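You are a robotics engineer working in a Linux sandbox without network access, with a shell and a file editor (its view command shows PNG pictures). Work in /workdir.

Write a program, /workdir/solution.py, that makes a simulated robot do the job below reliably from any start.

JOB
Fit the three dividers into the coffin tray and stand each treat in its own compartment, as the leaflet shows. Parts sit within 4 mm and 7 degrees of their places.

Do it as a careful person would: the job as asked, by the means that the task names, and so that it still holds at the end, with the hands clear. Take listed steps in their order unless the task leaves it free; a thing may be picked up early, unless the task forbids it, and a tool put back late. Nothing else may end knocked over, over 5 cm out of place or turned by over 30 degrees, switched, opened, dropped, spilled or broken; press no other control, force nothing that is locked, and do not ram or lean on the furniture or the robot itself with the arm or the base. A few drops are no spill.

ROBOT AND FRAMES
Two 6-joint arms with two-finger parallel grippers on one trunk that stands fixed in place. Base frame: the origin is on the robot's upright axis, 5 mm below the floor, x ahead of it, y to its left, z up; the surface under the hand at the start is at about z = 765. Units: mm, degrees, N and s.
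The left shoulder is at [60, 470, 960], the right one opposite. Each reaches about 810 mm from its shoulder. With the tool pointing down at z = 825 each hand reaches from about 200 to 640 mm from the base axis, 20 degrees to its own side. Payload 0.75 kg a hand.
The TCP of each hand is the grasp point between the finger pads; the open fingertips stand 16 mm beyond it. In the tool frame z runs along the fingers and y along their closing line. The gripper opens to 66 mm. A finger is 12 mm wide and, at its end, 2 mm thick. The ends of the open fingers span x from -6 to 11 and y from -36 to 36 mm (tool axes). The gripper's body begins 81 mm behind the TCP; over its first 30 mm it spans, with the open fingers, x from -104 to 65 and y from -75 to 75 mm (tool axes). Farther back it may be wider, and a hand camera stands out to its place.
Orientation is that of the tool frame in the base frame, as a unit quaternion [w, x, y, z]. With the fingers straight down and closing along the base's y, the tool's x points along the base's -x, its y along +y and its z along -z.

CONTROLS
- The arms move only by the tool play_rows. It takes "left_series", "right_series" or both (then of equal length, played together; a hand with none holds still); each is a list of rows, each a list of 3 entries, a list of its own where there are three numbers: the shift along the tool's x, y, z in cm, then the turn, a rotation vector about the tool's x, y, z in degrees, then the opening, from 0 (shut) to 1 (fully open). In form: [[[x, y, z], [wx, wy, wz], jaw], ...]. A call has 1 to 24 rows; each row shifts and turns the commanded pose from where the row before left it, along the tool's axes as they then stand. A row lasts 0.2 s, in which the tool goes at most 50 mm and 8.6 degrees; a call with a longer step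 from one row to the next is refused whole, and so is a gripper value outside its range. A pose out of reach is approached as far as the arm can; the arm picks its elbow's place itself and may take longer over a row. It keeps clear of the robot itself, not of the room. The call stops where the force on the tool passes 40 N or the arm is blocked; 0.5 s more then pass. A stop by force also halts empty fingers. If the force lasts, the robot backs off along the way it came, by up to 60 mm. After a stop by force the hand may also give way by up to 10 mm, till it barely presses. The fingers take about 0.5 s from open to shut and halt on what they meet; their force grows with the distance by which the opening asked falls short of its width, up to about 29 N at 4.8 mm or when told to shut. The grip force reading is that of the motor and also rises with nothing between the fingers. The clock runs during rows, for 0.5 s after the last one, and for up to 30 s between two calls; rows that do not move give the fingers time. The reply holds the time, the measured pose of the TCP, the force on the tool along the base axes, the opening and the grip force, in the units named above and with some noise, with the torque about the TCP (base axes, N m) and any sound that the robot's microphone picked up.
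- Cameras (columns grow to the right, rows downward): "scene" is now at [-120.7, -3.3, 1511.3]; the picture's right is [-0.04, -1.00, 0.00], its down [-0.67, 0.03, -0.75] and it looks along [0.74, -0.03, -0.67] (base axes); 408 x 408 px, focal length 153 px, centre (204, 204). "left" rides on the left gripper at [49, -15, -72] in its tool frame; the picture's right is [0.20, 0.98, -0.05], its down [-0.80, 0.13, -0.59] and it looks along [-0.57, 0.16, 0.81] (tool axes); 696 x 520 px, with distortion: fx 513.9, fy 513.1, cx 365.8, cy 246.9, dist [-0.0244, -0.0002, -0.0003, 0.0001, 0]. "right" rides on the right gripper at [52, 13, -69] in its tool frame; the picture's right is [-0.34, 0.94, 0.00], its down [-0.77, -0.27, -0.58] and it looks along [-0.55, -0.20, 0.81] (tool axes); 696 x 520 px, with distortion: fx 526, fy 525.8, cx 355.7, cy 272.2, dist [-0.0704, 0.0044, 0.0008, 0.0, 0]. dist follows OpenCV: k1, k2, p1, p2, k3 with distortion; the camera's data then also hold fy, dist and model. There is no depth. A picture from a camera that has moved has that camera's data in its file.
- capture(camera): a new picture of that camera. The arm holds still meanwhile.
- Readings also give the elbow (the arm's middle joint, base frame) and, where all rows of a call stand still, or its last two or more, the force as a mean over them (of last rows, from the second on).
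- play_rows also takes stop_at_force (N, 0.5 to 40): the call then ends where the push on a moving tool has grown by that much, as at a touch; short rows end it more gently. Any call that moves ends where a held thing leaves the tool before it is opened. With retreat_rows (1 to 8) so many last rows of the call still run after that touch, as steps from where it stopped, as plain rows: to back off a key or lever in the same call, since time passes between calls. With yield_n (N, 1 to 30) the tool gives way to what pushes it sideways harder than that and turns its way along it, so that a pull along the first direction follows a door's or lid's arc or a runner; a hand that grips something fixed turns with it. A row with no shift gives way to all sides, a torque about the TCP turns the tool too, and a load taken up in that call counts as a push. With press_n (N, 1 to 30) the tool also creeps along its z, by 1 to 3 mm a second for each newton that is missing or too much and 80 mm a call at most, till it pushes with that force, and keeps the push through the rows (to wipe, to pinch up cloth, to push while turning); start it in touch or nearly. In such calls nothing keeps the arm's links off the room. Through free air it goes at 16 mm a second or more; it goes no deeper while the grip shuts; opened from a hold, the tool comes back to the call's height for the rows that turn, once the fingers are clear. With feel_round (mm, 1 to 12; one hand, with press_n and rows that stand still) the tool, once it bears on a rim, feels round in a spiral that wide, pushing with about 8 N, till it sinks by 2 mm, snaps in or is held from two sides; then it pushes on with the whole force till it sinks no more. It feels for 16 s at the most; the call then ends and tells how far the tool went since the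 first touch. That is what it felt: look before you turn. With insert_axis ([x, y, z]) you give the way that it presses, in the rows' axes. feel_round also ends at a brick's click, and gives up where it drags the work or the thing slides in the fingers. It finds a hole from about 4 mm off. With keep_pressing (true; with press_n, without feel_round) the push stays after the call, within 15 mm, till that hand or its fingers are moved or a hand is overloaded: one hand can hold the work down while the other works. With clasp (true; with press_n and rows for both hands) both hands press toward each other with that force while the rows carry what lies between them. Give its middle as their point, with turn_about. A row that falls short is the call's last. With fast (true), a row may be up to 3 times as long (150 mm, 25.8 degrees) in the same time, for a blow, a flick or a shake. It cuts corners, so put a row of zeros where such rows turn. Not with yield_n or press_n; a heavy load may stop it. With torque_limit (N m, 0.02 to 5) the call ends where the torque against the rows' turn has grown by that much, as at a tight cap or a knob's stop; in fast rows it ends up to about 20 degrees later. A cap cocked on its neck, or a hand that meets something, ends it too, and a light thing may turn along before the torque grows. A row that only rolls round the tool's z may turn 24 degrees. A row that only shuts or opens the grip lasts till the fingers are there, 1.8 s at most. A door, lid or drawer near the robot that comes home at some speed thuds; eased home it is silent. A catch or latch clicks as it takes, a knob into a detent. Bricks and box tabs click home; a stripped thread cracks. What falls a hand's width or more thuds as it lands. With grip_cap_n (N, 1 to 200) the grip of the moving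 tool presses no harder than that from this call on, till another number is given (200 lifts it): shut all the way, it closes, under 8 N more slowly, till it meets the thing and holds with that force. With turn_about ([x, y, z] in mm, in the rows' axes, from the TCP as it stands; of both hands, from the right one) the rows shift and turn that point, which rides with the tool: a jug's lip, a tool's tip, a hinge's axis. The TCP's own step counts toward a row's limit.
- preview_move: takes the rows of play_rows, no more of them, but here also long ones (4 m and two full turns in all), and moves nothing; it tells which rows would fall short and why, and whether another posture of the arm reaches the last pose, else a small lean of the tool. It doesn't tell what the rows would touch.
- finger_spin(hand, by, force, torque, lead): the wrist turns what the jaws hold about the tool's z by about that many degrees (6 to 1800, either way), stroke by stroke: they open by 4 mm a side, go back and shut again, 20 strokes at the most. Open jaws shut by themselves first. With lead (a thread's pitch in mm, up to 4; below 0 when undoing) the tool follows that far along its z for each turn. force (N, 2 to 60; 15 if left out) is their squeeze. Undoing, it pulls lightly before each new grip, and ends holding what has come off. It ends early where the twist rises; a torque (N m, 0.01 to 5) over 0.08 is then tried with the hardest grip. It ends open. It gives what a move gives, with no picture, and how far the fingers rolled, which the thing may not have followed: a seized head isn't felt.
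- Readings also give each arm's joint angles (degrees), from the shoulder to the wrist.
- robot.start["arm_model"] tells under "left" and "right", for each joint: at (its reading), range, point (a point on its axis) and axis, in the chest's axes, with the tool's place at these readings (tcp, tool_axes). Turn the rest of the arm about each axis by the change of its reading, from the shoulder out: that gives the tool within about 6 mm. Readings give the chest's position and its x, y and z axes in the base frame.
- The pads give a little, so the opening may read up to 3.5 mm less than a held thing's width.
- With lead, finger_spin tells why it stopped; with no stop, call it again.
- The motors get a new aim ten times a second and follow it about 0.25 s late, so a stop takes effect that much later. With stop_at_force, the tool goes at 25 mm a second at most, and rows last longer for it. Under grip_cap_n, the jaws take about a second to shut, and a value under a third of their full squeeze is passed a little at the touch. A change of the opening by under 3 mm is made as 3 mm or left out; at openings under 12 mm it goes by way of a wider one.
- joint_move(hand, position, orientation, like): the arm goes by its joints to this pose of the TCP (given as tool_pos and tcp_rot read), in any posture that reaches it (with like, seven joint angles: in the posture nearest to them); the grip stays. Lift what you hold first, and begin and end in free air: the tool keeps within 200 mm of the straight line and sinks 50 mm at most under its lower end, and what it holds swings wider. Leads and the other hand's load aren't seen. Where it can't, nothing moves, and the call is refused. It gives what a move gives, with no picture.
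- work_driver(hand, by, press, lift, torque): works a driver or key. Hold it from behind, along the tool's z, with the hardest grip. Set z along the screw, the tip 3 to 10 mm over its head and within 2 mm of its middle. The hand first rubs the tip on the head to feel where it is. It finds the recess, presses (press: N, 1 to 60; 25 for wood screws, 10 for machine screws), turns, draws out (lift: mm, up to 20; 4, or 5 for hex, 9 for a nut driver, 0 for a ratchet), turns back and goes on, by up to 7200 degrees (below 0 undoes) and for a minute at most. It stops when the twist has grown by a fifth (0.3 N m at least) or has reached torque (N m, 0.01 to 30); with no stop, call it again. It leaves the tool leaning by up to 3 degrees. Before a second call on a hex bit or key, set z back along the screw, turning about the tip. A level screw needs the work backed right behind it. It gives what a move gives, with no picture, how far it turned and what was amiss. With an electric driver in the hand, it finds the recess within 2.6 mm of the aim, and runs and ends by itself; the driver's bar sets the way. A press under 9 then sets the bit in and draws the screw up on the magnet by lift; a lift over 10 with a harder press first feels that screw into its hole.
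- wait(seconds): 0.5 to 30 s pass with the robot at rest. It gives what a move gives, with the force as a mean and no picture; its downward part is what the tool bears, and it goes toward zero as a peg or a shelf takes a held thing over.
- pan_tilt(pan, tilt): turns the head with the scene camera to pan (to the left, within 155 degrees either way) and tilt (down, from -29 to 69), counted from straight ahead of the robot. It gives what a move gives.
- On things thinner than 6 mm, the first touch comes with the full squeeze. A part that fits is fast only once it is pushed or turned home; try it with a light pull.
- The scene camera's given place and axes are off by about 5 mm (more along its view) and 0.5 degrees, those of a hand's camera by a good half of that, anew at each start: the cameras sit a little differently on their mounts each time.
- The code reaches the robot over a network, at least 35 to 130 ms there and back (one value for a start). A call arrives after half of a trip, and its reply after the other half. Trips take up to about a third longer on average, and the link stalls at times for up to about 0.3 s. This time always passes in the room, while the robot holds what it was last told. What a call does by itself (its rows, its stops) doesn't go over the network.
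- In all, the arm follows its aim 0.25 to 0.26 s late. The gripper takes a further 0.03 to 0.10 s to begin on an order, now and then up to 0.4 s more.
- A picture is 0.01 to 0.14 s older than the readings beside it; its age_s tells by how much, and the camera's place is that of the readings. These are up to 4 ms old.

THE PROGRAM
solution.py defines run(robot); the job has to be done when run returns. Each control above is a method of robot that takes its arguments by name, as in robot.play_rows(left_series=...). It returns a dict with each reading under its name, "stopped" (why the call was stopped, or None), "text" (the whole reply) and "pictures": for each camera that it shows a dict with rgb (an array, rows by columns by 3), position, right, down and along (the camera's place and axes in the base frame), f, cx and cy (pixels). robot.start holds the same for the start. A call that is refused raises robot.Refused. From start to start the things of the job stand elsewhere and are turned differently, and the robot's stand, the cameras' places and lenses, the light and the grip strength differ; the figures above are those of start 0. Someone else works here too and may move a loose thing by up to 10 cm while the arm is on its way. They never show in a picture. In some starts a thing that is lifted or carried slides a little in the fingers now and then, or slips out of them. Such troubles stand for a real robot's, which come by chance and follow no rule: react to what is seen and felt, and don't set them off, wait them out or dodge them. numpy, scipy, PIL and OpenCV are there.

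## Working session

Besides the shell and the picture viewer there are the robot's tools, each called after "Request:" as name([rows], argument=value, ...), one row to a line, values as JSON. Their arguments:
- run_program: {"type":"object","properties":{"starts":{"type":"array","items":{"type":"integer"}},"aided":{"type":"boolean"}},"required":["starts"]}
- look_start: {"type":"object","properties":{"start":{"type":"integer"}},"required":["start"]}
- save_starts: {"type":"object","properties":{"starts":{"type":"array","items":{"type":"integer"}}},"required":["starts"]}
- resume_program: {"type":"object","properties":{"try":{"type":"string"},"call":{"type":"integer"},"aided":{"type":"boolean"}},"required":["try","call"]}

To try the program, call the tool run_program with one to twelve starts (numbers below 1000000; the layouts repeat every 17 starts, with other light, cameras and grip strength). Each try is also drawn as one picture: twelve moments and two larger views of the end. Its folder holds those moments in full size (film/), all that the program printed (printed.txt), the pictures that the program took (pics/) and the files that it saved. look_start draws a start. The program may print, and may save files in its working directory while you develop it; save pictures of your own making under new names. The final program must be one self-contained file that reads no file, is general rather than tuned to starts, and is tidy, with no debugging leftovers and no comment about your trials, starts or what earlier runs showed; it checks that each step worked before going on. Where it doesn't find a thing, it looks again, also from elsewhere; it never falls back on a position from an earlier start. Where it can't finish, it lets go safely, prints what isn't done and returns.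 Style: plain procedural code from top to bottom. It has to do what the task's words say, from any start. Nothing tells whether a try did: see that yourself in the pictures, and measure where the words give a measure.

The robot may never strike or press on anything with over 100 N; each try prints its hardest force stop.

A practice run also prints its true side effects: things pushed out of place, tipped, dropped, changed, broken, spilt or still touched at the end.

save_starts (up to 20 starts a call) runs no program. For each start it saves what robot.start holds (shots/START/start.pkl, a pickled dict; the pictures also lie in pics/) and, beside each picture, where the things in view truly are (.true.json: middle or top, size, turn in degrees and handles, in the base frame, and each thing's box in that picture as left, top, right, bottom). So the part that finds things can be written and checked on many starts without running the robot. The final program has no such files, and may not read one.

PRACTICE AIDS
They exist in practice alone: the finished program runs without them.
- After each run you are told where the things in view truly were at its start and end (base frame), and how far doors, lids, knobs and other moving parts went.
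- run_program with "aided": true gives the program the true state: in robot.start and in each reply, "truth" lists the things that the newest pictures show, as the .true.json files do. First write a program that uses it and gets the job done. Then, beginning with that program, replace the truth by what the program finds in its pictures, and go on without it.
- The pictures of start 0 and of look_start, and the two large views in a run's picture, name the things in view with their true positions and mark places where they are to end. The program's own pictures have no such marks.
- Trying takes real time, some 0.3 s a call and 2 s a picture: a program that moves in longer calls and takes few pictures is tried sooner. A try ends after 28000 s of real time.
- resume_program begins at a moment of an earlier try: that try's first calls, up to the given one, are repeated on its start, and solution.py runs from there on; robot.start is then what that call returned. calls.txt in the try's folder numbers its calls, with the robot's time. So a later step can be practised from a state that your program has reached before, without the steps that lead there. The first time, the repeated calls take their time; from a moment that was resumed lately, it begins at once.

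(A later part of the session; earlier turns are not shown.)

```bash
cd /workdir && cat src/50_map.py src/55_hunt.py src/60_motion.py
```

```text
# ---------------------------------------------------------------- the rough map

MAP_STEP = 4.0
MAP = np.stack(np.meshgrid(np.arange(150, 850, MAP_STEP), np.arange(-720, 720, MAP_STEP), indexing="ij"), -1)


def tints(rgb, blur):
    """For each pixel, the logarithms of red against green, of blue against green and of light."""
    image = cv2.GaussianBlur(np.log(np.asarray(rgb, "f4") + 12), (0, 0), blur)
    return np.dstack([image[..., ::2] - image[..., 1:2], image.mean(2)])


def top_view(picture):
    """Maps of the warmth and the light of the table top, from a picture of the scene camera."""
    points = np.dstack([MAP, np.full(MAP.shape[:2], table_z() + 15)])
    uv = project(picture, apply(inv(given_camera(picture)), points)).astype("f4")
    top = cv2.remap(tints(picture["rgb"], 0.5), uv, None, cv2.INTER_LINEAR, borderMode=cv2.BORDER_REPLICATE)
    return top[..., 0] - top[..., 1], top[..., 2]


def patches(image, half_length, half_width, centre):
    """The three places round the centre where an oblong of this size stands out best on all sides."""
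    score = np.full(image.shape, -np.inf)
    steps = np.arange(-48, 49) * MAP_STEP
    for turn in np.arange(0, 180, 10) * DEG:
        u, v, _ = apply(frame(rz=turn), box(steps, steps, (0,))).T.reshape(3, len(steps), -1)
        ends, flanks = np.abs(u) - half_length, np.abs(v) - half_width
        areas = [(ends < 0) & (flanks < 0)]
        areas += [(np.abs(ends - 30) < 15) & (flanks < 10) & (side * u > 0) for side in (-1, 1)]
        areas += [(np.abs(flanks - 30) < 15) & (ends < 10) & (side * v > 0) for side in (-1, 1)]
        inside, *sides = [cv2.filter2D(image, -1, area / area.sum()) for area in areas]
        score = np.maximum(score, inside - (np.max(sides, 0) + np.mean(sides, 0)) / 2)
    reach = np.min([norm(MAP - W["shoulder"][hand][:2], axis=2) for hand in HANDS], 0)
    score -= np.maximum(norm((MAP - centre) / [120, 330], axis=2) - 1, 0) / 5
    score[(reach > 720) | (MAP[..., 0] < 250)] = -np.inf
    found = []
    for _ in range(3):
        found.append(MAP.reshape(-1, 2)[score.argmax()])
        score[norm(MAP - found[-1], axis=2) < 150] = -np.inf
    return found


def room_behind_edge(warmth):
    """A map of how far each place lies behind the table's near edge, where cloth meets floor."""
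    near = np.abs(MAP[..., 1] - where("tray")[1, 3]) < 300
    edges = []
    for turn in np.arange(-30, 31, 1.5) * DEG:
        inward = np.array([np.cos(turn), np.sin(turn)])
        depth = MAP[near] @ inward
        for edge in (cloud("tray")[:, :2] @ inward).min() - np.arange(40, 260, MAP_STEP):
            floor, cloth = (warmth[near][np.abs(depth - edge - offset) < 12] for offset in (-12, 12))
            edges.append(((floor.sum() - len(floor) * cloth.sum() / (len(cloth) + 1)), edge, turn))
    _, edge, turn = max(edges)
    return MAP @ [np.cos(turn), np.sin(turn)] - edge


def read_map(picture):
    """Where the holder and the slab seem to be, and maps of whiteness and of the table's extent."""
    warmth, light = top_view(picture)
    places = np.c_[MAP.reshape(-1, 2), np.full(warmth.size, table_z() + 3)]
    tray = gaps(places, placed(SHAPES["tray"]["solids"], where("tray"), scale())).reshape(warmth.shape)
    behind = room_behind_edge(warmth)
    rest = (tray > 18) & (behind > 0)
    wood, white = (np.clip(image - np.median(image[rest & (tray < 70)]), 0, most) * rest
                   for image, most in ((warmth, 0.6), (light, 0.9)))
    centre = where("tray")[:2, 3]
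    return patches(wood, 55, 50, centre), patches(white, 95, 62, centre), white, behind


def note_bare_cloth(picture, leeway):
    """Keeps how far the cloth reaches round each place, up to holder, slab and the table's edge."""
    holders, slabs, white, behind = read_map(picture)
    W["stores"] = [next((hint for hint in hints if norm(hint - last) < leeway), last)
                   for hints, last in zip((holders, slabs), W["stores"])]
    from_holder, from_slab = (norm(MAP - store, axis=2) for store in W["stores"])
    on_slab = (cv2.medianBlur(white, 5) > 0.7 * np.percentile(white[from_slab < 60], 70)) & (from_slab < 150)
    bare = ~on_slab & (from_holder > 75) & (behind > 10)
    W["bare"] = cv2.distanceTransform(bare.astype("u1"), cv2.DIST_L2, 5) * MAP_STEP


def bare_room(points):
    rows, columns = np.rint((points[:, :2] - MAP[0, 0]) / MAP_STEP).astype(int).T
    return W["bare"][rows.clip(0, MAP.shape[0] - 1), columns.clip(0, MAP.shape[1] - 1)]


# ---------------------------------------------------------------- searching the hands' pictures

def colour_match(view, name):
    """From 0 to 1, how well each pixel has the thing's colour."""
    if "tints" not in view:
        image = tints(view["rgb"], 1.5)
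        samples = image[::4, ::4, :2].reshape(-1, 2)
        cast = np.median(samples, 0)
        for _ in range(15):
            cast = np.average(samples, 0, np.exp(-((samples - cast) ** 2).sum(1) / 0.01) + 1e-12)
        view["tints"] = image - np.r_[cast, 0].astype("f4")
    beyond = view["tints"] - view["tints"].clip(*np.array(COLOURS.get(name, WOOD), "f4"))
    return np.exp(-(beyond ** 2) @ np.array([100, 50, 6], "f4"))


def candidates(view, name, poses, spots, count):
    """Of these poses at these spots, the ones at which the view best shows the thing."""
    to_camera, colour = inv(camera(view["hand"])), colour_match(view, name)
    core = SHAPES[name]["core"] * scale()
    shifts = (spots @ to_camera[:3, :3].T).astype("f4")
    scored = []
    for pose in poses:
        at = to_camera @ pose
        row, column, shown = pixel_index(view, project(view, apply(at, core).astype("f4") + shifts[:, None]))
        likeness = np.where(shown, colour[row, column], 0.4).mean(1)
        keep = np.flatnonzero(likeness > max(0.45, 0.7 * likeness.max()))
        if len(keep) == 0:
            continue
        at = to_camera @ frame(*spots[keep].mean(0)) @ pose
        points, directions, _ = visible_edges(name, inv(at)[:3, 3] / scale())
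        normal = linearise(view, at, points * scale(), directions)[1]
        points = apply(to_camera @ pose, points * scale()).astype("f4")
        for stride in (1 + len(points) // 50, 1):
            uv = project(view, points[::stride] + shifts[keep, None])
            score = edge_support(view, 1 if name == "tray" else 2, uv, normal[::stride]).mean(1) + 0.4 * likeness[keep]
            order = np.argsort(-score)[:60]
            keep, score = keep[order], score[order]
        scored += [(merit, spot, pose) for merit, spot in zip(score, spots[keep])]
    found = []
    for _, spot, pose in sorted(scored, key=lambda entry: -entry[0])[:400]:
        pose = frame(*spot) @ pose
        if len(found) < count and all(apart(pose, other) > 9 for other in found):
            found.append(pose)
    return found


def revisit(view):
    note_joints(view["hand"], forward(view["hand"], view["q"]))


def evidence(views, name):
    """Fits a thing in all these views and gives the share of its edges that they show.

    Ends and notches count most, for they tell the dividers apart.
    """
    shown, sought = 0, 30
    for view in views:
        revisit(view)
        fit = fit_thing(view, name)
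        if fit is None:
            continue
        weight, z = np.ones(len(fit["good"])), fit["points"][:, 2]
        if name in DIVIDERS:
            weight = np.where(z > HEIGHT - 1, 0.6, 3 * (z > (12 if name in SLOT_END else 1)))
        shown, sought = shown + weight @ fit["good"], sought + weight.sum()
    return shown / sought


def hunt(views, name, centre, radius):
    """Searches one hand's latest views for a thing near the centre. True if it was found."""
    hand, before = views[0]["hand"], snapshot()
    origin = frame(*centre[:2], table_z())
    if name in TREATS:
        poses = [origin @ frame(*spot) for spot in disc(radius + 20, 30, (6,))]
        spots, spread = disc(22, 2.5, (0,)), doubt(5, 3, 0.3, 0)
    else:
        poses = [origin @ frame(rz=turn * DEG) for turn in range(45, 225, 3)]
        spots, spread = disc(radius, 3, (5,)), doubt(6, 3, 0.3, 3)
    if name == "tray":
        spots, spread = disc(radius, 5, (-15, 0, 15)), doubt(12, 0, 0, 4)
    tries, results = [], [(0.62, before)]
    for first, flip in product(range(len(views)), (0, np.pi) if name in ("tray", "middle divider") else (0,)):
        W["q"][hand] = views[first]["q"]
        found = candidates(views[first], name, [pose @ frame(rz=flip) for pose in poses], spots, 3)
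        tries += [(first, pose) for pose in found]
    for first, pose in tries:
        restore(before)
        pose[2, 3] = table_z() if name == "tray" else pose[2, 3]
        put(name, "table", pose, spread)
        merit = evidence(views[first:] + views[:first], name)
        if gaps(apply(where(name), SHAPES[name]["core"] * scale()), thing_solids([name])).min() > 5:
            results.append((merit, snapshot()))
    best = max(results, key=lambda result: result[0])[1]
    restore(best)
    if best is not before and name in W["votes"]:
        W["votes"][name] *= 0
        for view in views:
            revisit(view)
            if track([view], name):
                read_turn(view, name)
    note_joints(hand, forward(hand, before["q"][hand]))
    if best is not before:
        W["lost"].discard(name)
        if name in PARTS and over_tray(middle(name)[None]):
            put(name, "tray", where(name), doubt(1.5, 1.5, 2, 2 * (name in DIVIDERS)))
    return best is not before


# ---------------------------------------------------------------- moving

STIFFNESS = np.array([80, 80, 80, 40, 40, 10]) * 1000.0  # N mm per radian
HAND_LOAD = (0, 0, -2.85), (11, 0, -84)  # the weight that the motors don't allow for, and its place


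def yielding(hand, q, force, point):
    """How far the joints give way to a force, in base axes, at a point of the tool."""
    work = np.array([apply(forward(hand, q + step), point) @ force for step in 1e-5 * np.eye(7, 6)])
    return (work[:6] - work[6]) / 1e-5 / STIFFNESS


def resting_aim(hand):
    """The command under which the arm stands where it is."""
    q = W["q"][hand]
    return forward(hand, q - yielding(hand, q, *HAND_LOAD))


def read_pose(reply, hand):
    w, x, y, z = reply[hand + "_tcp_rot"]
    pose = frame(*reply[hand + "_tool_pos"])
    pose[:3, :3] = Rotation.from_quat([x, y, z, w]).as_matrix()
    return pose


def begin(robot):
    start = robot.start
    W.clear()
    W.update({"robot": robot, "random": np.random.default_rng(0), "on": {}, "base": {},
              "votes": {"ghost": np.zeros(180), "middle divider": np.zeros(2)},
              "mishaps": {hand: [] for hand in HANDS}, "stores": [], "tray homes": [], "reach checked": False,
              "searching": True, "lost": set(), "hand shapes": {}, "x": np.zeros(2 + 6 * len(BLOCKS))})
    W["x"][:2] = 760, 1
    W["skyline"] = np.arange(-800.0, 801, 10), np.zeros(161)
    W["P"] = np.diag(np.r_[10, 0.06, np.zeros(6 * len(BLOCKS))] ** 2)
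    for key in ("shoulder", "q", "aim", "gap", "jaw", "bracket", "lens", "sag", "play"):
        W[key] = {}
    for hand in HANDS:
        model = start["arm_model"][hand]
        point = np.array(model["point"])
        upper = point[3] - point[1]
        crook = np.arccos(upper[2] / norm(upper)) * np.sign(upper[:2] @ (point[5] - point[1])[:2])
        crook -= model["at"][1] * DEG
        W["links"] = (norm(upper) * np.sin(crook), norm(upper) * np.cos(crook),
                      norm(point[5] - point[3]), norm(model["tcp"] - point[5]))
        W["shoulder"][hand] = start["chest position"] + point[1]
    for hand in HANDS:
        W["q"][hand] = inverse(hand, read_pose(start, hand))
        W["aim"][hand] = resting_aim(hand)
        W["gap"][hand] = W["jaw"][hand] = FULL_GAP
        W["lens"][hand] = start["pictures"][hand]
        W["bracket"][hand] = inv(read_pose(start, hand)) @ given_camera(start["pictures"][hand])
        W["sag"][hand] = np.zeros(6)
        W["play"][hand] = np.array([0.31, 0.55, 0.43, 0.08, 0.08, 0.3]) * DEG
        loosen((hand, "joints"), np.array([0.8, 0.6, 0.8, 2.2, 1.8, 3]) * DEG)
        loosen((hand, "mount"), doubt(2, 3.5, 0.3, 0.3))
        loosen((hand, "flex"), FLEX)


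def play(hand, aims, **options):
    """Plays one row for each of these commanded poses. False if the call was cut short."""
    for first in range(0, len(aims), 24):
        rows = []
        for aim in aims[first:first + 24]:
            step = unframe(inv(W["aim"][hand]) @ aim)
            step *= min(1, 49 / (norm(step[:3]) + 1e-9), 8.5 * DEG / (norm(step[3:]) + 1e-9))
            step = step.round(7)
            rows.append([(step[:3] / 10).tolist(), (step[3:] / DEG).tolist(), float(W["jaw"][hand] / FULL_GAP)])
            W["aim"][hand] = W["aim"][hand] @ frame(*step)
        reply = W["robot"].play_rows(**{hand + "_series": rows}, **options)
        for each in HANDS:
            W["gap"][each] = reply[each + "_opening"]
        note_joints(hand, read_pose(reply, hand))
        if reply["stopped"] or "out of reach" in reply["text"]:
            W["aim"][hand] = resting_aim(hand)
            return False
    return True


def set_jaw(hand, gap, rows=2, **options):
    W["jaw"][hand] = min(gap, FULL_GAP)
    return play(hand, [W["aim"][hand]] * rows, **options)


def waypoints(hand, start, goal, pace, eased=False):
    """Poses from start to goal, at most pace mm apart. Wide turns are made by the wrist's joints."""
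    step, wrist = unframe(inv(start) @ goal), frame(z=-W["links"][3])
    first, last = inverse(hand, start), inverse(hand, goal)
    wide = norm(step[3:]) > 12 * DEG or norm(goal[:2, 3] - start[:2, 3]) > 60
    way = max(norm(step[:3]), 300 * norm(step[3:]), 160 * wide * np.abs(last - first).max())
    shares = np.linspace(0, 1, int(way / pace * (1.5 if eased else 1)) + 2)[1:]
    poses = []
    for share in shares ** 2 * (3 - 2 * shares) if eased else shares:
        pose = start @ frame(*step * share)
        if wide:
            q = first + share * (last - first)
            centre = ((1 - share) * start @ wrist + share * goal @ wrist)[:3, 3]
            arm = inverse(hand, frame(*centre) @ inv(wrist))
            q[:3] += (arm - q)[:3] * np.clip((135 * DEG - arm[2]) / (20 * DEG), 0, 1)
            height, pose = pose[2, 3], forward(hand, q)
            pose[2, 3] = height
        poses.append(pose)
    return poses


def learn_lag(hand, before):
    """Refines each joint's sag and friction by how it trails its aim after a short, free move."""
    q, play_width = W["q"][hand], W["play"][hand]
    lag = inverse(hand, W["aim"][hand]) - inverse(hand, resting_aim(hand)) + W["sag"][hand]
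    way = np.sign(q - before) * (np.abs(q - before) > 0.12 * DEG)
    surprise = np.clip(lag - np.where(way, way * play_width, lag.clip(-play_width, play_width)), -DEG, DEG)
    W["sag"][hand] = np.clip(W["sag"][hand] - 0.2 * surprise, -0.7 * DEG, 0.7 * DEG)
    W["play"][hand] = np.clip(play_width + 0.1 * way * surprise, 0.03 * DEG, DEG)


def follow(hand, poses, push=(0, 0, 0), point=PAD):
    """Leads the true tool through the poses, aiming each joint past its sag and friction.

    With push, that point of the tool builds up this force on the way.
    """
    unflex = inv(frame(*W["x"][AT[hand, "flex"]]))
    joints = np.array([inverse(hand, pose @ unflex) for pose in poses]) - W["x"][AT[hand, "joints"]]
    steps = np.diff(np.vstack([W["q"][hand], joints]), axis=0)
    ways = np.clip(steps * min(len(poses), 6) / (0.12 * DEG), -1, 1) ** 3
    aims = []
    for row, (q, way) in enumerate(zip(joints, ways), 1):
        aim = q + way * W["play"][hand] - W["sag"][hand] - yielding(hand, q, *HAND_LOAD)
        aim += yielding(hand, q, np.array(push) * min(1, 1.5 * row / len(poses)), point)
        aim[1:3] = min(aim[1], 71 * DEG), max(aim[2], 19 * DEG)
        aims.append(forward(hand, aim))
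    return play(hand, aims + aims[-1:])


def glide(hand, poses):
    """A move that ends in free air. A wide miss there shows that the noted command is off."""
    if not follow(hand, poses):
        return False
    if apart(where(hand), poses[-1]) < 12 or joint_room(hand, poses[-1]) < -2:
        return True
    W["aim"][hand] = where(hand) @ inv(poses[-1]) @ W["aim"][hand]
    return move(hand, poses[-1])


def move(hand, goal, pace=8.0):
    """A short, straight move through free air."""
    before = W["q"][hand]
    done = follow(hand, waypoints(hand, where(hand), goal, pace))
    if done:
        learn_lag(hand, before)
    return done


def press(hand, goal, push, point=PAD, rows=5):
    """A slow move in touch, which ends pushing with the given force."""
    poses = waypoints(hand, where(hand), goal, min(2.5, apart(where(hand), goal) / rows + 0.01))
    return follow(hand, poses, push, point)


def apart(a, b):
    """How far two poses differ, with a degree counted as 1 mm."""
    step = unframe(inv(a) @ b)
    return max(norm(step[:3]), norm(step[3:]) / DEG)


def settle(hand, goal, within=1.0, tries=4, pace=6.0):
    """Moves to the goal and corrects until the tool is there. False if a call was cut short."""
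    for _ in range(tries):
        if not move(hand, goal, pace):
            return False
        if apart(where(hand), goal) < within:
            break
    return True
```

```bash
cd /workdir && cat src/65_travel.py src/70_plan.py src/75_search.py
```

```text
# ---------------------------------------------------------------- keeping clear

def surroundings(hand=None, but=()):
    """Solids and surface points of the table and the things; for a hand, the other hand as well."""
    but = tuple(but) + ((held_by(hand),) if hand else ())
    solids = thing_solids(but) + [np.array([[0, 0, 1, -table_z()]])]
    points = [cloud(name) for name in W["on"] if name not in but] + [np.zeros((1, 3))]
    if hand:
        other = OTHER[hand]
        parts, skin = hand_shape(other, W["gap"][other])
        for up, back in ((0, 0), (-40, 0), (0, 45)) if held_by(other) else ((0, 0),):
            pose = frame(z=up) @ where(other) @ frame(z=-back)
            solids += [planes - [0, 0, 0, 35] for planes in placed(parts, pose)]
            points.append(apply(pose, skin[::2]))
    return solids, np.vstack(points)


def clearance(hand, pose, gap, around):
    """The room round the hand, less an allowance for tilt that grows with the way from the fingertips."""
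    solids, skin = hand_shape(hand, gap)
    near = apply(inv(pose), around[1])
    room = np.r_[gaps(apply(pose, skin), around[0]), gaps(near, solids)]
    return (room - 0.08 * np.clip(norm(np.vstack([skin, near]), axis=1) - 40, 0, 100)).min()


def overreach(hand, pose):
    """How far the hand stands out behind the things of the job, where the leaflet and the like are."""
    x, y, z = apply(pose, hand_shape(hand, FULL_GAP)[1]).T
    return max(0, (x - np.interp(y, *W["skyline"]) - 0.2 * (z - table_z())).max())


def note_skyline():
    """Keeps, for each y, the x up to which the room above the table is known to be free."""
    points = np.vstack([cloud(name) for name in W["on"]])
    y, x = W["skyline"]
    behind = points[:, 0] - 0.6 * np.maximum(np.abs(y[:, None] - points[:, 1]) - 20, 0)
    W["skyline"] = y, np.maximum(x, behind.max(1).clip(where("tray")[0, 3]) + 15)


def bearing(hand, point):
    out = point[:2] - W["shoulder"][hand][:2]
    return np.arctan2(out[1], out[0])


def raised(hand, pose, level):
    """The pose lifted to that level, and drawn toward the shoulder if it is then out of reach."""
    pose = frame(z=max(0, level - pose[2, 3])) @ pose
    for _ in range(30):
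        if inverse(hand, pose)[2] > LIMITS[0, 2]:
            break
        way = bearing(hand, pose[:3, 3])
        pose = frame(-2 * np.cos(way), -2 * np.sin(way)) @ pose
    return pose


def travel(hand, goal):
    """Goes up, across and down to the goal, only as high as hand and load need to pass."""
    start, load, around = where(hand), held_by(hand), surroundings(hand)
    carried = apply(inv(start), cloud(load)) if load else np.zeros((1, 3))

    def free(pose):
        return min(clearance(hand, pose, W["jaw"][hand] or W["gap"][hand], around),
                   gaps(apply(pose, carried), around[0]).min()) > 15

    lowest = min(start[2, 3], goal[2, 3])
    if W["searching"] and norm(goal[:2, 3] - start[:2, 3]) > 15:
        lowest = max(lowest, table_z() + 115)
    for level in np.arange(lowest, max(lowest, table_z() + 150) + 11, 10):
        up, over = raised(hand, start, level), raised(hand, goal, level)
        if all(free(pose) for pose in [up] + waypoints(hand, up, over, 15)):
            break
    else:
        if apart(where(OTHER[hand]), parking(OTHER[hand])) > 40 and not held_by(OTHER[hand]):
            return park(OTHER[hand]) and travel(hand, goal)
    legs = [(a, b) for a, b in ((start, up), (up, over), (over, goal)) if apart(a, b) > 0.5]
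    poses = [pose for a, b in legs for pose in waypoints(hand, a, b, 24 if load else 36, eased=True)]
    return glide(hand, poses or [goal])


def parking(hand):
    return tool_pose(W["shoulder"][hand] + [210, 0, 40], 0, 0)


def park(hand):
    """Takes the hand straight up and then home; the other one goes first if it bars the way."""
    for each in (hand, OTHER[hand], hand):
        start, goal = where(each), parking(each)
        up = raised(each, start, table_z() + 125)
        way = waypoints(each, start, up, 30, eased=True) + waypoints(each, up, goal, 40, eased=True)
        if (apart(start, goal) < 40 or glide(each, way)) and each == hand:
            return True
    return False


# ---------------------------------------------------------------- choosing views

def viewpoint(hand, point, distance, azimuth, lean):
    """The tool pose from which the camera sees the point just past the fingertips."""
    eye = W["bracket"][hand][:3, 3]
    sight = np.array([9, 0, 16]) - eye
    pose = tool_pose((0, 0, 0), azimuth, lean)
    pose[:3, 3] = point - pose[:3, :3] @ (eye + distance * sight / norm(sight))
    return pose


def best_view(hand, points, but=(), azimuth=None, lean=10 * DEG):
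    """The safe pose that shows the points best, near the wished azimuth and lean."""
    centre = (points.min(0) + points.max(0)) / 2
    around = surroundings(hand)
    screens = thing_solids(but) + hand_solids(OTHER[hand])
    natural = bearing(hand, centre)
    size = np.array(W["lens"][hand]["rgb"].shape[1::-1])
    best = None, np.inf
    for turn, tip, distance in product(np.arange(-120, 121, 15) * DEG, np.arange(-20, 41, 10) * DEG,
                                       (140, 175, 215, 260, 320, 400)):
        cost = distance / 120 + 0.4 * turn ** 2 + 2 * (tip - lean) ** 2
        if azimuth is not None:
            cost += 3 * wrap(natural + turn - azimuth) ** 2
        pose = viewpoint(hand, centre, distance, natural + turn, tip)
        if cost > best[1] or joint_room(hand, pose) < 6:
            continue
        if W["searching"] and pose[2, 3] < table_z() + 110:
            continue
        eye = pose @ W["bracket"][hand]
        framed = (np.abs(project(W["lens"][hand], apply(inv(eye), points)) - size / 2) < size / 2 - 25).all(1)
        fingers = placed(hand_shape(hand, FULL_GAP)[0][:2], pose)
        cost += (12 if W["searching"] else 6) * np.mean(~framed | hidden(points, eye[:3, 3], screens + fingers, -1))
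        beyond = overreach(hand, pose)
        cost += (beyond / 15) ** 2
        if cost < best[1] and beyond < 45 and clearance(hand, pose, FULL_GAP, around) > 25:
            best = pose, cost
    return best[0]


def go_to_view(hand, points, names, **wishes):
    pose = best_view(hand, points, names, **wishes)
    if pose is not None:
        travel(hand, pose)
    set_jaw(hand, FULL_GAP)


def go_and_look(hand, points, *names, **wishes):
    """Takes the open hand to a good view of the points, if there is one, and looks."""
    go_to_view(hand, points, names, **wishes)
    return look([hand], *names)


# ---------------------------------------------------------------- choosing grips

def seat(name):
    """A part's place in the tray's frame."""
    x, y, turn = PLACES[name]
    return frame(x * scale(), y * scale(), FLOOR * scale(), rz=turn)


def like_turns(name):
    """The turns, in degrees, after which a part looks the same."""
    if name in ("ghost", "middle divider"):
        return (0,)
    return (0, 180) if name in DIVIDERS else tuple(range(0, 360, 15))


def width(name):
    return GRIP_WIDTH.get(name, THICKNESS) * scale()


def grips(name):
    """Ways to hold an upright part: turn about it and lean in degrees, and mm along it."""
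    if name in TREATS:
        return list(product(range(0, 360, 15), range(-10, 41, 5), (0,)))
    reach = HALF_LENGTH[name] * scale() - 20
    return list(product((0, 180), range(-35, 41, 5), [u for u in range(-64, 65, 8) if 10 < abs(u) < reach]))


def grip_pose(name, grip):
    """The tool in the part's frame."""
    turn, lean, along = grip
    height = GRIP_HEIGHT[name] * scale() if name in TREATS else HEIGHT * scale() - 10
    return tool_pose((along, 0, height), turn * DEG, lean * DEG) @ frame(*-PAD)


def pose_cost(hand, pose, gap, around, wanted=7):
    """What speaks against working at a pose: tight joints or room, reaching far back, a mishap there."""
    room = joint_room(hand, pose)
    if room < 0 or joint_room(hand, frame(z=40) @ pose) < -5:
        return np.inf
    free = clearance(hand, pose, gap, around)
    if free < 0:
        return np.inf
    lacks = (20 - room) / 10, (8 - room) / 4, 2.3 * (1 - free / wanted), overreach(hand, pose) / 25
    return (sum(max(0, lack) ** 2 for lack in lacks)
            + sum(2 * np.exp(-(apart(pose, other) / 30) ** 2) for other in W["mishaps"][hand]))


def grip_costs(name, pose, keys, taking):
    """The cost of each (hand, grip) that can take the part, or let go of it, at this pose."""
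    around = surroundings(but=[name])
    costs = {(hand, grip): pose_cost(hand, pose @ grip_pose(name, grip), width(name) + 7, around, 14 if taking else 6)
             + 0.4 * (grip[1] / 30) ** 2 + (grip[2] / 70) ** 2 for hand, grip in keys}
    return {key: cost for key, cost in costs.items() if cost < np.inf}


def seat_costs(name):
    """For each (hand, grip), the least cost of putting the part in, and the part's turn for it."""
    costs = {}
    for (hand, grip), cost in grip_costs(name, where("tray") @ seat(name), product(HANDS, grips(name)), False).items():
        for turn in like_turns(name):
            key = hand, ((grip[0] - turn) % 360, grip[1], -grip[2] if turn else grip[2])
            costs[key] = min(costs.get(key, (np.inf, 0)), (cost, turn))
    return costs


def cheapest(costs, count):
    ranked = sorted(costs, key=costs.get)
    return [key for hand in HANDS for key in [k for k in ranked if k[0] == hand][:count]]


def resting_places(name):
    """Poses on the bare table, between the arms, where a part can stand to be gripped anew."""
    solids = thing_solids([name])
    spots = box(np.arange(230, 520, 10), np.arange(-200, 201, 20), (table_z(),))
    stretch = np.max([norm(spots[:, :2] - W["shoulder"][hand][:2], axis=1) for hand in HANDS], 0)
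    half = HALF_LENGTH.get(name, 0) * scale()
    places = []
    for turn in np.arange(0, 360, 15) * DEG:
        points = (spots[:, None] + apply(frame(rz=turn), box(np.linspace(-half, half, 5), (0,), (15,)))).reshape(-1, 3)
        free = gaps(points, solids) - (25 if name in TREATS else 0)
        room = np.minimum(free, bare_room(points) - 10).reshape(-1, 5).min(1)
        cost = np.where(room > 10, (np.maximum(45 - room, 0) / 20) ** 2, np.inf)
        best = np.argmin(cost + (np.maximum(stretch - 540, 0) / 70) ** 2)
        places.append((frame(*spots[best], rz=turn), cost[best]))
    return [place for place in places if place[1] < np.inf]


def plan_move(name):
    """The best next move of a part: cost, hand, grip, what it goes onto and its pose there."""
    here = grip_costs(name, where(name), product(HANDS, grips(name)), True)
    there = seat_costs(name)
    plans = [(here[key] + there[key][0], *key, "tray", seat(name) @ frame(rz=there[key][1] * DEG))
             for key in here if key in there]
    if here and there and min([plan[0] for plan in plans], default=np.inf) > 4:
        for pose, cost in resting_places(name):
            down = grip_costs(name, pose, cheapest(here, 30), False)
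            up = grip_costs(name, pose, cheapest(there, 30), True)
            if down and up:
                key = min(down, key=lambda k: here[k] + down[k])
                cost += 3.5 + here[key] + down[key] + min(up[k] + there[k][0] for k in up)
                plans.append((cost, *key, "table", inv(where("table")) @ pose))
    return min(plans, key=lambda plan: plan[0], default=None)


def tool_for(hand, goal):
    """The tool pose that brings the hand's load to the goal."""
    return goal @ inv(where(held_by(hand))) @ where(hand)


def workable(hand, goal):
    """Whether the load, as it really sits in the fingers, can be brought to the goal."""
    pose = tool_for(hand, goal)
    around = surroundings(but=[held_by(hand)])
    return joint_room(hand, pose) > -1.5 and clearance(hand, pose, W["gap"][hand], around) > -0.5


def other_destination(hand, name, seats):
    """The best of these seats for the load as it is held, or else a place to rest it."""
    options = [(0, "tray", pose) for pose in seats]
    options += [(20 + cost, "table", inv(where("table")) @ pose) for pose, cost in resting_places(name)]
    around = surroundings(but=[name])
    costs = [cost + pose_cost(hand, tool_for(hand, where(onto) @ pose), width(name) + 5, around)
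             for cost, onto, pose in options]
    return options[np.argmin(costs)][1:] if min(costs, default=np.inf) < np.inf else (None, None)


def wall_grips():
    """Poses of the tool, in the tray's frame, that pinch a wall."""
    poses = []
    for a, b in zip(TRAY_OUTLINE, np.roll(TRAY_OUTLINE, -1, 0)):
        wall = frame(*a * scale(), rz=np.arctan2(*(b - a)[::-1]))
        for share, turn, lean in product((0.25, 0.4, 0.7), (0, np.pi), np.arange(0, 41, 10) * DEG):
            point = np.array([share * norm(b - a), WALL / 2, RIM - 9]) * scale()
            poses.append(wall @ tool_pose(point, turn, lean) @ frame(*-PAD))
    return poses


def filling_cost(tray):
    """How hard the farthest places, as far as they are empty, would be to fill with the tray there."""
    state, cost = snapshot(), 0
    put("tray", "table", tray, np.zeros(6))
    for name in PARTS:
        if name in ("ghost", "cupcake", "pumpkin") and W["on"][name] != "tray":
            cost += min([(30, 0), *seat_costs(name).values()])[0]
        put(name, "tray", tray @ seat(name), np.zeros(6))
    restore(state)
    return cost


def plan_pull():
    """The hand, grip and shift to draw the tray nearer, if its far places are too hard to reach."""
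    tray, rim = where("tray"), cloud("tray")
    costs = [(filling_cost(tray), np.zeros(3))]
    if costs[0][0] < 7:
        return None
    others = thing_solids([name for name in THINGS if "tray" in (name, W["on"][name])])
    for home, way in product(W["tray homes"], np.arange(120, 241, 20) * DEG):
        shift = (home - middle("tray")) * [1, 1, 0] + PULL * np.array([np.cos(way), np.sin(way), 0])
        on_cloth = np.sum(bare_room(rim + shift) < 8) <= np.sum(bare_room(rim) < 8)
        if on_cloth and gaps(np.vstack([rim + shift / 2, rim + shift]), others).min() > 15:
            costs.append((filling_cost(frame(*shift) @ tray) + (norm(shift) / 30) ** 2, shift))
    shift = min(costs, key=lambda entry: entry[0])[1]
    around, plans = surroundings(), []
    for hand, grip in product(HANDS, wall_grips() if shift.any() else ()):
        lever = np.cross((tray @ grip - tray)[:3, 3], shift)[2] / norm(shift)
        if joint_room(hand, frame(*shift) @ tray @ grip) > 2:
            plans.append((pose_cost(hand, tray @ grip, 30, around) + (lever / 50) ** 2, hand, grip, shift))
    best = min(plans, key=lambda plan: plan[0], default=(np.inf,))
    return best[1:] if best[0] < np.inf else None


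# ---------------------------------------------------------------- looking round

def nearest_hand(point):
    """The empty hand whose shoulder is nearest to the point."""
    return min((hand for hand in HANDS if not held_by(hand)),
               key=lambda hand: norm(point[:2] - W["shoulder"][hand][:2]))


def search_at(spot, names, radius=125, turns=(0, -40, 40)):
    """Looks at a spot from several sides. Gives those of the named things that it finds there."""
    hand, points = nearest_hand(spot), disc(0.8 * radius, 0.35 * radius, (20,)) + [*spot[:2], table_z()]
    park(OTHER[hand])
    views = [go_and_look(hand, points, azimuth=bearing(hand, spot) + turn * DEG)[0][0] for turn in turns]
    return [name for name in names if (name == "tray" or "tray" not in W["lost"]) and hunt(views, name, spot, radius)]


def search_round(spot, names):
    return search_at(spot, names, 155, (-20, 20, -70, 70))


def overview(pan=0):
    """A picture of the table from the scene camera, with the hands out of the way."""
    for hand in HANDS:
        park(hand)
    W["robot"].pan_tilt(pan=pan, tilt=50)
    return W["robot"].capture(camera="scene")["pictures"]["scene"]


def table_spots(start):
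    """Spots that cover the table within reach, the nearest to the start first."""
    spots = box(np.arange(330, 700, 140), np.arange(-450, 601, 150), (0,))
    spots = spots[spots[:, 0] < np.interp(spots[:, 1], *W["skyline"]) + 110]
    return sorted(spots, key=lambda spot: norm(spot[:2] - start[:2]))


def find_tray(picture):
    for spot in patches(top_view(picture)[0], 130, 68, (450, 0)):
        W["skyline"][1][:] = spot[0]
        if search_at(spot, ["tray"], 90, (0,)) or search_at(spot, ["tray"], 130):
            note_skyline()
            hand = OTHER[nearest_hand(spot)]
            park(OTHER[hand])
            go_and_look(hand, cloud("tray"), "tray")
            return True
    return False


def survey():
    """Finds the tray and all parts. False if something isn't to be found."""
    for hand in HANDS:
        if not find_own_fingers(prepare(W["lens"][hand], hand)):
            park(hand)
            find_own_fingers(take(hand))
    for pan in (0, 15, -15):
        picture = overview(pan)
        if find_tray(picture):
            break
    else:
        return False
    for group, hints in zip((DIVIDERS, TREATS), read_map(picture)):
        spots = hints + table_spots(hints[0])
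        for attempt in range(len(spots)):
            known = [middle(name)[:2] for name in group if name in W["on"]]
            missing = [name for name in SEARCH_ORDER if name in group and name not in W["on"]]
            if not missing:
                break
            if known and attempt in (1, 3):
                search_round(np.mean(known, 0), missing)
            else:
                search_at(spots.pop(0), missing)
        else:
            return False
        W["stores"].append(np.median(known, 0))
    W["tray homes"].append(middle("tray"))
    note_bare_cloth(picture, 70)
    note_skyline()
    W["searching"] = False
    return True


def recover(needed="tray"):
    """Searches for what was missed, near where it was. True if the tray and the needed part are known.

    For these two the search goes on all over the table.
    """
    searches, tray = dict.fromkeys(SEARCH_ORDER, 0), middle("tray")
    while due := [name for name in searches if name in W["lost"]
                  and searches[name] < (25 if name in ("tray", needed) else 1)]:
        last, count = middle(due[0]), searches[due[0]]
        spots = [last, last] + table_spots(last)
        W["searching"] = True
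        (search_round if count == 1 else search_at)(spots[count % len(spots)], due)
        W["searching"] = False
        searches[due[0]] += 1
    if norm(middle("tray") - tray) > 25:
        W["tray homes"].append(middle("tray"))
        W["reach checked"] = False
    if any(searches.values()):
        note_bare_cloth(overview(), 130)
        note_skyline()
    return not W["lost"] & {"tray", needed}


def neighbours(name):
    return [other for other in PARTS if other != name and W["on"][other] == "table"
            and norm(middle(other) - middle(name)) < 170]


def review(name):
    """Looks over a part and its neighbours, and finds again what has been moved."""
    if not W["lost"] & {"tray", name}:
        group, hand = [name] + neighbours(name), nearest_hand(middle(name))
        park(OTHER[hand])
        go_and_look(hand, np.vstack([cloud(each)[::4] for each in group]), *group)
    return recover(name)
```

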